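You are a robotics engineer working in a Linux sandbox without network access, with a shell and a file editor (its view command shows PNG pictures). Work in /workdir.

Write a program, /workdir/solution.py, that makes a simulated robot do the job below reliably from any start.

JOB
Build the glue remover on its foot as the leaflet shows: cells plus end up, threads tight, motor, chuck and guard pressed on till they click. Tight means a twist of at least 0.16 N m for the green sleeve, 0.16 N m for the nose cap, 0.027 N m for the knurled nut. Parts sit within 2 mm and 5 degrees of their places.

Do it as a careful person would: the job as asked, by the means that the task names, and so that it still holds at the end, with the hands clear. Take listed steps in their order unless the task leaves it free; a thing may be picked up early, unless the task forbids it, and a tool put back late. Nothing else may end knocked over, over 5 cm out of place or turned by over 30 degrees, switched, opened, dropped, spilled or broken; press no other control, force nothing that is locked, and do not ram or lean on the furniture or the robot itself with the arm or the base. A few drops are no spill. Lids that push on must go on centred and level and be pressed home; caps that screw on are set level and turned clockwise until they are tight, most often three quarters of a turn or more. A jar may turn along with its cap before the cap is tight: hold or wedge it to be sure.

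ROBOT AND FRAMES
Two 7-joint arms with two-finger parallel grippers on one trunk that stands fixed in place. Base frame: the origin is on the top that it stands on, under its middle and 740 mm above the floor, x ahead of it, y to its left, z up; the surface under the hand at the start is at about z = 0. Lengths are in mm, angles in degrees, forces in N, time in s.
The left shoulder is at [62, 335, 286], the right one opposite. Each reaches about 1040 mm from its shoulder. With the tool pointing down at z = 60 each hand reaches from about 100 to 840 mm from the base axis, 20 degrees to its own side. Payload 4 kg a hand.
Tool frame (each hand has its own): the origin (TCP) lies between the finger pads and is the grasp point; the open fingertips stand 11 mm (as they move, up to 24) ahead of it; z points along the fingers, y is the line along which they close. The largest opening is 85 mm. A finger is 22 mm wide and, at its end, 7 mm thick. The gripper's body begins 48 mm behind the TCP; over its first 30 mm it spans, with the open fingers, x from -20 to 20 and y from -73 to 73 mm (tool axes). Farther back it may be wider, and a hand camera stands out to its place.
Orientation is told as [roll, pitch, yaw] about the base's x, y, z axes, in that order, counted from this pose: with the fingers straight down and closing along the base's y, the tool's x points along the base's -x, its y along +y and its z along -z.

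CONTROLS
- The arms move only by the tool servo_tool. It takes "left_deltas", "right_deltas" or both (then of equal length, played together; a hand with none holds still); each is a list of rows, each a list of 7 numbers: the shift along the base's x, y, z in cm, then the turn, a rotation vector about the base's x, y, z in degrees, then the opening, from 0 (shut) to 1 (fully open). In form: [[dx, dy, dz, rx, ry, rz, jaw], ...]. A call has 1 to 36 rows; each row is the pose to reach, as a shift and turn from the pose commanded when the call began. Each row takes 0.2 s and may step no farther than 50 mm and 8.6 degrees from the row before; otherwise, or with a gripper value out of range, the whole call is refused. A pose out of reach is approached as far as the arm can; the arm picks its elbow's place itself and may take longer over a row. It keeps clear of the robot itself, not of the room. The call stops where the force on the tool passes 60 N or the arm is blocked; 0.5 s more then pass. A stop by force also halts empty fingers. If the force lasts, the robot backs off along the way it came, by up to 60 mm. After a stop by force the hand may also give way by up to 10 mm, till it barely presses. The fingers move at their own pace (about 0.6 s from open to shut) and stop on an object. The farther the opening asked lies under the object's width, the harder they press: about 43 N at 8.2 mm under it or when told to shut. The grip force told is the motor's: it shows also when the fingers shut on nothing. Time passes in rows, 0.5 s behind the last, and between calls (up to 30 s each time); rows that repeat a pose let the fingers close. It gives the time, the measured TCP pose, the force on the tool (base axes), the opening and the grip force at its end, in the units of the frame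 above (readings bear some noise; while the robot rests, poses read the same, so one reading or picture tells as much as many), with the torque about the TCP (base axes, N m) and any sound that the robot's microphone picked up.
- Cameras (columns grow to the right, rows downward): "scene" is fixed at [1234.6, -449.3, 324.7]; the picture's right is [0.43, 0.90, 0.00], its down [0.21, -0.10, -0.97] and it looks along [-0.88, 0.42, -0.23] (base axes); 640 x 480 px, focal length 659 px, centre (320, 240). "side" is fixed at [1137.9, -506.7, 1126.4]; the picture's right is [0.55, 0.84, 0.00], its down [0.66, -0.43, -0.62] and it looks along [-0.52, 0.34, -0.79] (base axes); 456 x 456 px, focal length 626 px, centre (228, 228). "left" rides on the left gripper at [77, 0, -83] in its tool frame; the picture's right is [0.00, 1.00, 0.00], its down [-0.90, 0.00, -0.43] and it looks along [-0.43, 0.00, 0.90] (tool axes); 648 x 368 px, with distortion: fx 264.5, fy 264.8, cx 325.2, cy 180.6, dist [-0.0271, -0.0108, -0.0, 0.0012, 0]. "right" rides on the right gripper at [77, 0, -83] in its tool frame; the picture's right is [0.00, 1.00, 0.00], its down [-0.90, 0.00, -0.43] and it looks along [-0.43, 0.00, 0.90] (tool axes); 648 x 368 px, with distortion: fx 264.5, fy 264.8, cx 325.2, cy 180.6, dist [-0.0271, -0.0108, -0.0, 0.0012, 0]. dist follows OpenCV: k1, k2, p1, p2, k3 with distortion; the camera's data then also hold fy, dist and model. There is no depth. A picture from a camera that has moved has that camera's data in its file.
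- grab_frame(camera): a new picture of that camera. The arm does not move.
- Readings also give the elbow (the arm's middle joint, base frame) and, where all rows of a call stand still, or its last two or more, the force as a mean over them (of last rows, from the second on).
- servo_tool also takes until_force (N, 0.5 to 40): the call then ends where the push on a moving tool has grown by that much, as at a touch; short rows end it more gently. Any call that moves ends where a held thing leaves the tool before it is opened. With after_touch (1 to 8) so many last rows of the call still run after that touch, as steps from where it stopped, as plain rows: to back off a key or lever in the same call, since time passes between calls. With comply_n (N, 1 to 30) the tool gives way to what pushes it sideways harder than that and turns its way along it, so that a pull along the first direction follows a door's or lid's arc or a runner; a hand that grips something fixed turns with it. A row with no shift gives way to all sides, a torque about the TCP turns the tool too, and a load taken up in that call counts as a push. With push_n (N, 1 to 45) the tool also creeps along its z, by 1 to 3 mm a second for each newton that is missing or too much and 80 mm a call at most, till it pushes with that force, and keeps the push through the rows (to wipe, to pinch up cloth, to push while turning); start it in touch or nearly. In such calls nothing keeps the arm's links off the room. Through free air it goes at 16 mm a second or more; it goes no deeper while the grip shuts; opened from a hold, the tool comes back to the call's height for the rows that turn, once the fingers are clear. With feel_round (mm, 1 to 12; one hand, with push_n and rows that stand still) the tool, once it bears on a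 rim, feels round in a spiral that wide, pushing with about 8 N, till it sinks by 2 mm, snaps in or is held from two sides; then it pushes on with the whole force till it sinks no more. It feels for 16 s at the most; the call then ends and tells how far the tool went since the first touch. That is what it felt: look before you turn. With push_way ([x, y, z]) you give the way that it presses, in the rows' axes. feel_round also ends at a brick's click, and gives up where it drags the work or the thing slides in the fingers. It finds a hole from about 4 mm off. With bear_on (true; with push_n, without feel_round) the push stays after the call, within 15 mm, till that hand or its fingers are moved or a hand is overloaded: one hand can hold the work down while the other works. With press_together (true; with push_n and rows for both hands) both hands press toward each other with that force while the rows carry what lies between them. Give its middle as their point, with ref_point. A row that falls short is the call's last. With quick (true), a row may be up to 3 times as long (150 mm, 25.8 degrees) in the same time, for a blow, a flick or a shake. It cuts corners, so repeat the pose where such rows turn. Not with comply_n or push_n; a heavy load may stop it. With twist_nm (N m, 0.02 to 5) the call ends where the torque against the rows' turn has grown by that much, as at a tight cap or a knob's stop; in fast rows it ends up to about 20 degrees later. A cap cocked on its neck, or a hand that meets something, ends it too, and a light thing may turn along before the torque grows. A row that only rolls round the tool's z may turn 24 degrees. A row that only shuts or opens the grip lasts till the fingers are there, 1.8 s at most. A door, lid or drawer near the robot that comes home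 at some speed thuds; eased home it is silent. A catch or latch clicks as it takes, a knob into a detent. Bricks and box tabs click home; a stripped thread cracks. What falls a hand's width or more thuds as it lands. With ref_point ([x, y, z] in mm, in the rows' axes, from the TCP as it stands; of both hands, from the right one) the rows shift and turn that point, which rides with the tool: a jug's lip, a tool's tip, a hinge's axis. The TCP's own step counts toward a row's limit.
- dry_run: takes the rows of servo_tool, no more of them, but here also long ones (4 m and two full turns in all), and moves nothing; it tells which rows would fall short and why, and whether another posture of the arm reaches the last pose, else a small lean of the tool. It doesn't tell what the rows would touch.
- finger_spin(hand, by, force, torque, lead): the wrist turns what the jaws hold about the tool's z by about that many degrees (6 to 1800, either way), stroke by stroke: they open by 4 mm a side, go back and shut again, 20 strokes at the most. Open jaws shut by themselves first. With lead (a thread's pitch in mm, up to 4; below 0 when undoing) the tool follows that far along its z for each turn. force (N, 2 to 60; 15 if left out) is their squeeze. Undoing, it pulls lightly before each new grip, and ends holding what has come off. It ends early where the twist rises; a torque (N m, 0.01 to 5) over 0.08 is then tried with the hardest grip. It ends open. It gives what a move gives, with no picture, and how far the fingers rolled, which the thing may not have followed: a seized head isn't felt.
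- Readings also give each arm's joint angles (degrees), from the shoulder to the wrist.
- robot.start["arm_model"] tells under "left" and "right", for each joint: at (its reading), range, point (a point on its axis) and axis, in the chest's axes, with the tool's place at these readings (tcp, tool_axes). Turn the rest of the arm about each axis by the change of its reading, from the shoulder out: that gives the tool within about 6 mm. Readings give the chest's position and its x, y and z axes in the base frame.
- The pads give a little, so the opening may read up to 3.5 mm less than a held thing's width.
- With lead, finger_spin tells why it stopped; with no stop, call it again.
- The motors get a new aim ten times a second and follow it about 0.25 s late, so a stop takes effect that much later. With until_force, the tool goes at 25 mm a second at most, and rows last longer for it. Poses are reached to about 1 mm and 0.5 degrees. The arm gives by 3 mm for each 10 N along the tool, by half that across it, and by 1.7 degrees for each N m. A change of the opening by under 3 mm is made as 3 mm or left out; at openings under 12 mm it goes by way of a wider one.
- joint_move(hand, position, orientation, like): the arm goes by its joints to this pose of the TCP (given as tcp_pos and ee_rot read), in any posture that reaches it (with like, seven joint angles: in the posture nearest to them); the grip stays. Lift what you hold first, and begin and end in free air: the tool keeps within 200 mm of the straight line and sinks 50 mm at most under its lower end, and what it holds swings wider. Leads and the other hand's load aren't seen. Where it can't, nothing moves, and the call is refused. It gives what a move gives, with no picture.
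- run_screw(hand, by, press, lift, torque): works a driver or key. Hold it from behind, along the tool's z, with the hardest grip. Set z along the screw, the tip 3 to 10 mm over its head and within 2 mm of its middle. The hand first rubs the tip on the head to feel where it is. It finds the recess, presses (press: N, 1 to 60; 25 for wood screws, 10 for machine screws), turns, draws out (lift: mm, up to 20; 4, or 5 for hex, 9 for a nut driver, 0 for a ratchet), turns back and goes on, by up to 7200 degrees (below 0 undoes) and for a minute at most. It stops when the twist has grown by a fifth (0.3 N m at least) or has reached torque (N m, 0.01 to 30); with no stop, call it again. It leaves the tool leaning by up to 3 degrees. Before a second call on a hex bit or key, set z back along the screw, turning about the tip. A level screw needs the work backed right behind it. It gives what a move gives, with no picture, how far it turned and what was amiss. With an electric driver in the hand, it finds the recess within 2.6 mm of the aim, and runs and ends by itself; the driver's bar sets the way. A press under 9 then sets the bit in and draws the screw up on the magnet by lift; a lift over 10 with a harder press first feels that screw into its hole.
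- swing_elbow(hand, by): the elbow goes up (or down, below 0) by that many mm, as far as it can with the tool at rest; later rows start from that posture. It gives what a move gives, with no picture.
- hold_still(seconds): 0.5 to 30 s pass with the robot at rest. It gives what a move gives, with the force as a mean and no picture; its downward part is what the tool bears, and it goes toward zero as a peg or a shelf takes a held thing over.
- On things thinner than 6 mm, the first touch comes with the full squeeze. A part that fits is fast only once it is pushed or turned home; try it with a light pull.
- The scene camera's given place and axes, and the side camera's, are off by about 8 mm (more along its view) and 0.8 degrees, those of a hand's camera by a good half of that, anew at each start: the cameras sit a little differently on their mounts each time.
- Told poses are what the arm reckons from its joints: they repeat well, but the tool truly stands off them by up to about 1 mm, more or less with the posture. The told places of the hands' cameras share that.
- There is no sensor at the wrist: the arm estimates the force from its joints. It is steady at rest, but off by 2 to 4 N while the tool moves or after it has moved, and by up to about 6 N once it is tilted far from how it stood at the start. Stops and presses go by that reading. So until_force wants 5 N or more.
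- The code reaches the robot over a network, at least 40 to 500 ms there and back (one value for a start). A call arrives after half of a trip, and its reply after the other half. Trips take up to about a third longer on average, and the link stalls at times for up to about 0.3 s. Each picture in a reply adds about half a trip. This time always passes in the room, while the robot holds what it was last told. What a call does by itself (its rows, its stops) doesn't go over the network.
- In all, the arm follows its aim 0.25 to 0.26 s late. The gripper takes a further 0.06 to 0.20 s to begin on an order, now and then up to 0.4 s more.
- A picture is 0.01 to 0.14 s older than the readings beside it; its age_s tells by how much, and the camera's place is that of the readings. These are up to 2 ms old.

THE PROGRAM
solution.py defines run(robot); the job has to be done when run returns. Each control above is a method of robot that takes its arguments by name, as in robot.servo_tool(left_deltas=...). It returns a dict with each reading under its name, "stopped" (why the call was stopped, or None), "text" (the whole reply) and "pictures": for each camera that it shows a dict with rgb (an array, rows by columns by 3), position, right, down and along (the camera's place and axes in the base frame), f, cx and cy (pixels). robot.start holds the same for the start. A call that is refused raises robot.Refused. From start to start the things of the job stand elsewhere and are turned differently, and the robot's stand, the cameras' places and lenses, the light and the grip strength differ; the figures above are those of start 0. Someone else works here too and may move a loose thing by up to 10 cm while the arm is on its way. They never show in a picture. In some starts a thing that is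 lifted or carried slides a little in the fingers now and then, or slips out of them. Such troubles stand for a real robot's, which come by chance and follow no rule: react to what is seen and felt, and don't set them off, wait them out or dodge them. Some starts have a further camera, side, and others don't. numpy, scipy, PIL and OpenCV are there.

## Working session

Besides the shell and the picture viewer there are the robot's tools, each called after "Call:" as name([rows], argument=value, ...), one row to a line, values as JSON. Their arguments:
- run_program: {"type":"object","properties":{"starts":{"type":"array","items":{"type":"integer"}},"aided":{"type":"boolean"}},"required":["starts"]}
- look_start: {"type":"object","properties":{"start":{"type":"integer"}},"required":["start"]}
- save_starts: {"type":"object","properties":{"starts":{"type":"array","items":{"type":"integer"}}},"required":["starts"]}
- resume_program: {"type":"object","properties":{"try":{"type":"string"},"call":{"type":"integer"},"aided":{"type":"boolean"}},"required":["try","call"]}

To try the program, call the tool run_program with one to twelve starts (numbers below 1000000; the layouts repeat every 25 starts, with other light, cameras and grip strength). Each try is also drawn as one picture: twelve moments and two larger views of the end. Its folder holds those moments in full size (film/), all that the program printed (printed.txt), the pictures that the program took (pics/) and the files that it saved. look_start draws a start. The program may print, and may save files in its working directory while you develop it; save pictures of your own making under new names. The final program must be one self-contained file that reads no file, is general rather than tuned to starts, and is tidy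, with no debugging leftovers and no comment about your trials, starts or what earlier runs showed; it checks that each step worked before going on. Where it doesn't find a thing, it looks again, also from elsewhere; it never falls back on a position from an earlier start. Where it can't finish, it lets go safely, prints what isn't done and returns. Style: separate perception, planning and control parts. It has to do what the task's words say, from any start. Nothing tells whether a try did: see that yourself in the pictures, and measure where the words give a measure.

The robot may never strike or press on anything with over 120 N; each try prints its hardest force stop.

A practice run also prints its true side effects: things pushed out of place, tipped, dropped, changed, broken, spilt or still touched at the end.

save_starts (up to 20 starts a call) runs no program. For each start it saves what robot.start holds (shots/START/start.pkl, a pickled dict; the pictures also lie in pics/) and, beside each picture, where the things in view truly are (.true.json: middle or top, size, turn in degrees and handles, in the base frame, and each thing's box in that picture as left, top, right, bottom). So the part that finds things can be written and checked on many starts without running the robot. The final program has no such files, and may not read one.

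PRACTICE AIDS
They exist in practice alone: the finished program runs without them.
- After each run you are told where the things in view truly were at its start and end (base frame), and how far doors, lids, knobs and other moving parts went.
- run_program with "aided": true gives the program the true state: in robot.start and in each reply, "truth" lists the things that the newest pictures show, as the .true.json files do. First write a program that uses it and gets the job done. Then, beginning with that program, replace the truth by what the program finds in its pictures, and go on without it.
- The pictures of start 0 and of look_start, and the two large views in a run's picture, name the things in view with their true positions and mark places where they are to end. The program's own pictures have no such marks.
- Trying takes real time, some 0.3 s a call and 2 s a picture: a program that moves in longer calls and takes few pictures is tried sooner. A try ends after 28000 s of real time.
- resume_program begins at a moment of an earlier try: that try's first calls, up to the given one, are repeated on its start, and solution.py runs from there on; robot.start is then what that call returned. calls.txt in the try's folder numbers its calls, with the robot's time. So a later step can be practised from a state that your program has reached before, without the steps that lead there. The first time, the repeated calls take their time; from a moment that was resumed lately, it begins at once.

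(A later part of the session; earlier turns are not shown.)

View /workdir/v/a.png

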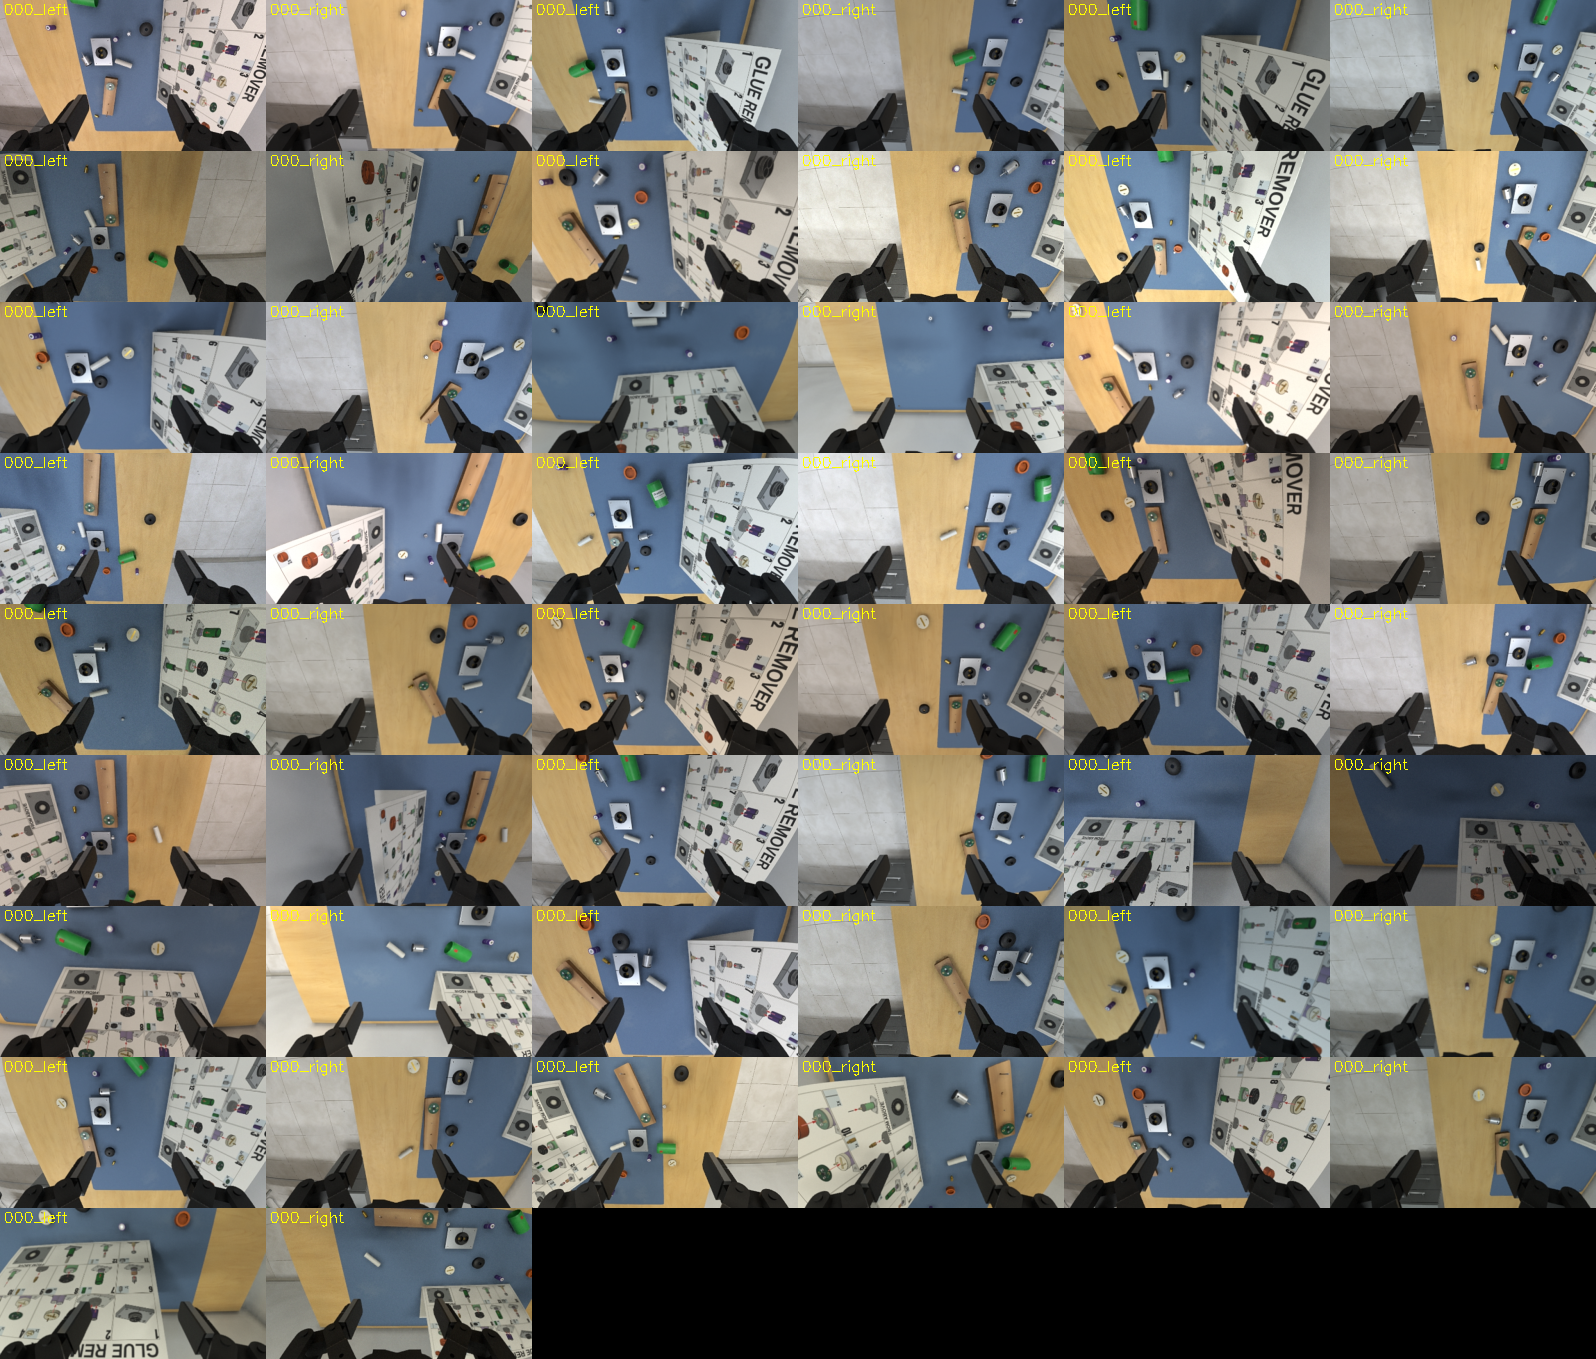

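```bash
cd /workdir; ls; ls src exp tools
```

```text
exp
pics
runs
shots
solution.py
src
start0
tools
v
exp:
base.py
e1.py
e10.py
e11.py
e12.py
e13.py
e14.py
e15.py
e16.py
e2.py
e3.py
e4.py
e5.py
e6.py
e7.py
e8.py
e9.py
kin.py
log.py
x.py

src:
00_head.py
10_geometry.py
20_shapes.py
25_parts.py
30_vision.py
50_kinematics.py
70_control.py

tools:
build.py
dev.py
dims.py
lay.py
mont.py
rect.py
rl.py
```

```bash
cd /workdir; cat src/00_head.py src/10_geometry.py src/20_shapes.py src/25_parts.py
```

```text
"""Builds the glue remover on its foot. Lengths are in mm, angles in degrees, forces in N."""

import itertools

import cv2
import numpy as np
from scipy.ndimage import gaussian_filter1d
from scipy.optimize import least_squares
from scipy.spatial import cKDTree
from scipy.spatial.transform import Rotation
# ======================================================================================
# Geometry
# ======================================================================================

X, Y, Z = np.eye(3)
TOOL_DOWN = np.diag([-1.0, 1.0, -1.0])


def unit(v):
    v = np.asarray(v, float)
    return v / np.maximum(np.linalg.norm(v, axis=-1, keepdims=True), 1e-12)


def norm(v):
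    return np.linalg.norm(v, axis=-1)


def turn(rotvec):
    """Rotation matrix of a rotation vector in degrees."""
    return Rotation.from_rotvec(np.array(rotvec, float), degrees=True).as_matrix()


def rotvec(R):
    return Rotation.from_matrix(R).as_rotvec(degrees=True)


def heading(v):
    return float(np.degrees(np.arctan2(v[1], v[0])))


def wrap(angle, period=360.0):
    return (angle + period / 2) % period - period / 2


def angle_between(a, b):
    return float(np.degrees(np.arccos(np.clip(unit(a) @ unit(b), -1, 1))))


def swing(a, b):
    """The smallest rotation that takes direction a to direction b."""
    axis = np.cross(a, b)
    if norm(axis) < 1e-9:
        axis = np.cross(a, X if abs(unit(a)[0]) < 0.9 else Y)
    return turn(unit(axis) * angle_between(a, b))


class Pose:
    """A place p and axes R (columns). Poses chain with @, and map points when called."""

    def __init__(self, p=(0, 0, 0), R=None):
        self.p = np.array(p, float)
        self.R = np.eye(3) if R is None else np.array(R, float)

    def __matmul__(self, other):
        return Pose(self(other.p), self.R @ other.R)

    def __call__(self, points):
        return np.asarray(points, float) @ self.R.T + self.p

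    def __repr__(self):
        return "(%.1f, %.1f, %.1f)" % tuple(self.p)

    @property
    def axis(self):
        return self.R[:, 2]

    @property
    def yaw(self):
        return heading(self.R[:, 0])

    def inv(self):
        return Pose(-self.p @ self.R, self.R.T)

    def local(self, points):
        return (np.asarray(points, float) - self.p) @ self.R

    def shifted(self, shift):
        return Pose(self.p + shift, self.R)

    def turned(self, R, about=None):
        about = self.p if about is None else about
        return Pose(about + R @ (self.p - about), R @ self.R)

    def toward(self, other, share):
        return Pose(self.p + share * (other.p - self.p), turn(share * rotvec(other.R @ self.R.T)) @ self.R)

    def gap(self, other):
        """Distance and angle to another pose."""
        return float(norm(other.p - self.p)), float(norm(rotvec(other.R @ self.R.T)))


def upright(p, yaw=0.0):
    return Pose(p, turn(Z * yaw))
# ======================================================================================
# Shapes of the things
# ======================================================================================

class Lathe:
    """A turned solid. Each row (r, z, colour) of the profile begins a face; the rows run
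    from the bottom round the outside to the top."""

    GRAIN = 0.1

    def __init__(self, profile, at=(0.0, 0.0)):
        self.rz = np.array([row[:2] for row in profile], float)
        self.colours = [row[2] for row in profile]
        self.at = np.array([*at, 0.0])
        along = np.roll(self.rz, -1, 0) - self.rz
        self.normals = unit(np.stack([along[:, 1], -along[:, 0]], 1))
        self.low = self.rz[:, 1].min() - 1
        width, height = int((self.rz[:, 0].max() + 1) / self.GRAIN), int((np.ptp(self.rz[:, 1]) + 2) / self.GRAIN)
        section = np.zeros((height, width), np.uint8)
        cv2.fillPoly(section, [np.round((self.rz - [0, self.low]) / self.GRAIN).astype(np.int32)], 1)
        self.section = cv2.erode(section, np.ones((5, 5), np.uint8)).astype(bool)

    def contains(self, points):
        points = points - self.at
        col = (np.hypot(points[..., 0], points[..., 1]) / self.GRAIN + 0.5).astype(int)
        row = ((points[..., 2] - self.low) / self.GRAIN + 0.5).astype(int)
        return self.section[row.clip(0, self.section.shape[0] - 1), col.clip(0, self.section.shape[1] - 1)]

    def _ring(self, r, z, spacing):
        count = int(np.clip(2 * np.pi * r / spacing, 12, 120)) // 2 * 2
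        angle = (np.arange(count) + 0.5) * 2 * np.pi / count
        out = np.stack([np.cos(angle), np.sin(angle), 0 * angle], 1)
        return self.at + r * out + z * Z, out, 2 * np.pi * r / count

    def edges(self, eye, spacing):
        """Rims and side lines that face the eye, as (points, tangents, weights)."""
        found = []
        for i, (r, z) in enumerate(self.rz):
            if r > 0:
                points, out, length = self._ring(r, z, spacing)
                sight = unit(eye - points)
                before, after = (((n[0] * out + n[1] * Z) * sight).sum(1) for n in self.normals[[i - 1, i]])
                fold = np.linalg.det(self.normals[[i - 1, i]])
                inner = 1.0 if self.colours[i - 1] != self.colours[i] else 0.3 * abs(fold)
                weight = np.where((before > 0) & (after > 0), inner, ((before > 0) != (after > 0)) * (fold > 0))
                found.append((points, np.cross(Z, out), weight * length))
            end = self.rz[(i + 1) % len(self.rz)]
            normal, e = self.normals[i], eye - self.at
            if normal[0] > 0.2 and r > 0 and np.hypot(*e[:2]) > 1e-6:
                cosine = (normal[0] * r + normal[1] * (z - e[2])) / (normal[0] * np.hypot(*e[:2]))
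                if abs(cosine) < 1:
                    length = norm(end - self.rz[i])
                    count = max(1, round(length / spacing))
                    share = (np.arange(count)[:, None] + 0.5) / count
                    for side in (-1, 1):
                        out = turn(Z * (heading(e) + side * np.degrees(np.arccos(cosine))))[:, 0]
                        a, b = self.at + r * out + z * Z, self.at + end[0] * out + end[1] * Z
                        found.append((a + share * (b - a), np.tile(unit(b - a), (count, 1)),
                                      np.full(count, length / count)))
        return found

    def faces(self, spacing):
        """Samples of the surface, as (points, normals, areas, colour)."""
        found = []
        for i, start in enumerate(self.rz):
            along = self.rz[(i + 1) % len(self.rz)] - start
            count = max(1, round(norm(along) / spacing))
            for share in (np.arange(count) + 0.5) / count:
                r, z = start + share * along
                if r > 0:
                    points, out, length = self._ring(r, z, spacing)
                    found.append((points, self.normals[i, 0] * out + self.normals[i, 1] * Z,
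                                  np.full(len(points), length * norm(along) / count), self.colours[i]))
        return found


class Slab:
    """A box of one colour, with its middle at a pose."""

    def __init__(self, size, pose, colour):
        self.half, self.pose, self.colour = np.array(size, float) / 2, pose, colour

    def contains(self, points):
        return (np.abs(self.pose.local(points)) < self.half - 0.2).all(-1)

    def edges(self, eye, spacing):
        found, e = [], self.pose.local(eye)
        for k, (a, b) in itertools.product(range(3), itertools.product((-1, 1), repeat=2)):
            i, j = (k + 1) % 3, (k + 2) % 3
            facing = int(a * e[i] > self.half[i]) + int(b * e[j] > self.half[j])
            if facing:
                count = int(np.clip(2 * self.half[k] / spacing, 1, 50))
                points = np.zeros((count, 3))
                points[:, i], points[:, j] = a * self.half[i], b * self.half[j]
                points[:, k] = ((np.arange(count) + 0.5) / count * 2 - 1) * self.half[k]
                found.append((self.pose(points), np.tile(self.pose.R[:, k], (count, 1)),
                              np.full(count, 2 * self.half[k] / count * (1.0 if facing == 1 else 0.6))))
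        return found

    def faces(self, spacing):
        found = []
        counts = np.clip(np.round(2 * self.half / spacing), 1, 24).astype(int)
        for k, side in itertools.product(range(3), (-1, 1)):
            ticks = [[side] if i == k else (np.arange(n) + 0.5) / n * 2 - 1 for i, n in enumerate(counts)]
            points = self.pose(np.array(list(itertools.product(*ticks))) * self.half)
            area = 4 * self.half.prod() / self.half[k] / len(points)
            found.append((points, np.tile(side * self.pose.R[:, k], (len(points), 1)),
                          np.full(len(points), area), self.colour))
        return found


def disc(r, low, high, colour, at=(0.0, 0.0)):
    return Lathe([(0, low, colour), (r, low, colour), (r, high, colour), (0, high, colour)], at)


class Shape:
    """Solids, and circles drawn on their tops: marks are (x, y, z, r, weight)."""

    def __init__(self, solids, marks=(), spacing=2.0):
        self.solids, self.marks, self.spacing = solids, marks, spacing
        faces = [face for solid in solids for face in solid.faces(spacing * 1.3)]
        self.points, self.normals, self.areas = (np.concatenate([f[k] for f in faces]) for k in range(3))
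        self.colours = np.concatenate([np.full(len(f[0]), COLOURS.index(f[3])) for f in faces])
        self.low, self.high = self.points.min(0), self.points.max(0)
        self.middle = (self.low + self.high) / 2
        self.reach = float(norm(self.points - self.middle).max())
        self.march = np.linspace(0.7, 2 * self.reach, 50)

    def contains(self, points):
        return np.any([solid.contains(points) for solid in self.solids], 0)

    def hides(self, points, eye):
        """Which points this shape hides from the eye."""
        probes = points[:, None] + unit(eye - points)[:, None] * self.march[:, None]
        return self.contains(probes).any(1)

    def outline(self, eye):
        """Edges seen from the eye: points, tangents and weights, in the shape's frame."""
        found = [edge for solid in self.solids for edge in solid.edges(eye, self.spacing)]
        for x, y, z, r, weight in self.marks:
            if eye[2] > z:
                count = int(np.clip(6 * r, 12, 40)) // 2 * 2
                angle = np.arange(count) * 2 * np.pi / count
                out = np.stack([np.cos(angle), np.sin(angle), 0 * angle], 1)
                found.append(([x, y, z] + r * out, np.cross(Z, out), np.full(count, weight * 2 * np.pi * r / count)))
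        points, tangents, weights = (np.concatenate([f[k] for f in found]) for k in range(3))
        keep = weights > 0.01
        keep[keep] = ~self.hides(points[keep], eye)
        return points[keep], tangents[keep], weights[keep]

    def skin(self, eye):
        """Surface samples seen from the eye: points, colours and weights."""
        facing = (self.normals * unit(eye - self.points)).sum(1)
        keep = facing > 0.35
        keep[keep] = ~self.hides(self.points[keep], eye)
        return self.points[keep], self.colours[keep], (self.areas * facing)[keep]
COLOURS = ["any", "purple", "white", "metal", "black", "brass", "green", "pine", "orange", "wood"]

PLATE_TOP, BLOCK_TOP, BOARD_REST = 13.3, 16.0, 25.0
SCREWS = np.array([[x, y, PLATE_TOP + 0.4] for x in (-45.25, 45.25) for y in (-28.15, 28.15)])
POCKET_OFFSET, PIN_OFFSET = 9.7, 13.0

FOOT = Shape(
    [Slab((110, 76, PLATE_TOP), Pose(Z * PLATE_TOP / 2), "metal"),
     Lathe([(0, 13.3, "any"), (23, 13.3, "black"), (23, 21, "black"), (20.2, 21, "black"),
            (20.2, 29.2, "black"), (0, 29.2, "black")])],
    [(*screw, 1.55, 3.0) for screw in SCREWS] + [(side * POCKET_OFFSET, 0, 29.3, 9.3, 0.5) for side in (-1, 1)], 3.0)
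CELL = Shape(
    [Lathe([(0, 0, "metal"), (8.85, 0, "purple"), (8.85, 33.9, "purple"), (7.0, 33.9, "white"), (3.45, 33.9, "metal"),
            (3.45, 35, "metal"), (0, 35, "metal")])], spacing=1.6)
BRIDGE = Shape(
    [disc(19.7, 0, 8, "white")] + [disc(1.2, 8, 16, "brass", (0, side * PIN_OFFSET)) for side in (-1, 1)]
    + [Slab((28, 5, 0.2), Pose(Z * 8.1), "brass")])
BOARD = Shape(
    [disc(19.5, 0, 1.6, "pine")],
    [(0, side * PIN_OFFSET, 1.6, r, 1.5) for side in (-1, 1) for r in (1.63, 3.46)]
    + [(side * 9, 0, 4.2, 3.0, 1.0) for side in (-1, 1)])
CUP = Shape(
    [Lathe([(0, 4, "orange"), (16.2, 4, "orange"), (16.2, 0, "orange"), (19.4, 0, "orange"), (19.4, 14.9, "orange"),
            (14.9, 15, "orange"), (14.35, 14.2, "orange"), (14.35, 7.1, "orange"), (0, 7.1, "orange")])],
    [(0, side * PIN_OFFSET, 7.1, 1.6, 2.5) for side in (-1, 1)])
MOTOR = Shape(
    [Lathe([(0, 0, "black"), (13.5, 0, "black"), (13.85, 3.6, "metal"), (13.85, 37.4, "metal"), (5, 38, "metal"),
            (5, 40.8, "metal"), (1.4, 40.8, "metal"), (1.4, 56.7, "metal"), (0, 56.7, "metal")])])
SLEEVE = Shape(
    [Lathe([(21, 0, "green"), (23.05, 0, "green"), (23.05, 72, "green"), (21.8, 72, "green"), (21.7, 78, "green"),
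            (20.3, 78, "green")])], spacing=3.0)
CAP = Shape(
    [Lathe([(22, 0, "black"), (24, 0, "black"), (24, 11.6, "black"), (7.4, 16.3, "black"), (7.4, 18.8, "black"),
            (5.35, 18.8, "black"), (5.35, 13, "black"), (22, 8, "black")])])
CHUCK = Shape(
    [Lathe([(1.5, 0, "brass"), (5.75, 0, "brass"), (5.75, 16, "brass"), (3.8, 16, "brass"), (3.8, 22, "brass"),
            (2.9, 24, "brass"), (1.6, 24, "brass")])], spacing=1.2)
ROD = Shape([disc(1.5, 0, 50, "metal")], spacing=1.5)
NUT = Shape(
    [Lathe([(4.2, 0, "metal"), (7.05, 0, "metal"), (7.05, 8.9, "metal"), (4.5, 11.9, "metal"), (1.6, 11.9, "black"),
            (1.6, 8, "black"), (4.2, 7, "black")])], spacing=1.0)
GUARD = Shape(
    [Lathe([(7.5, 0, "white"), (10.1, 0, "white"), (9.3, 5, "white"), (9.25, 67.7, "white"), (7.3, 70, "white"),
            (0, 70, "white"), (0, 68, "white"), (7.5, 68, "white")])])
BLOCK = Shape([Slab((220, 56, BLOCK_TOP), Pose(Z * BLOCK_TOP / 2), "wood")], spacing=5.0)
LEAFLET = Shape([Slab((420, 305, 1), Pose([0, -22, 132.5], turn(X * 60.3)), "white")], spacing=8.0)
```

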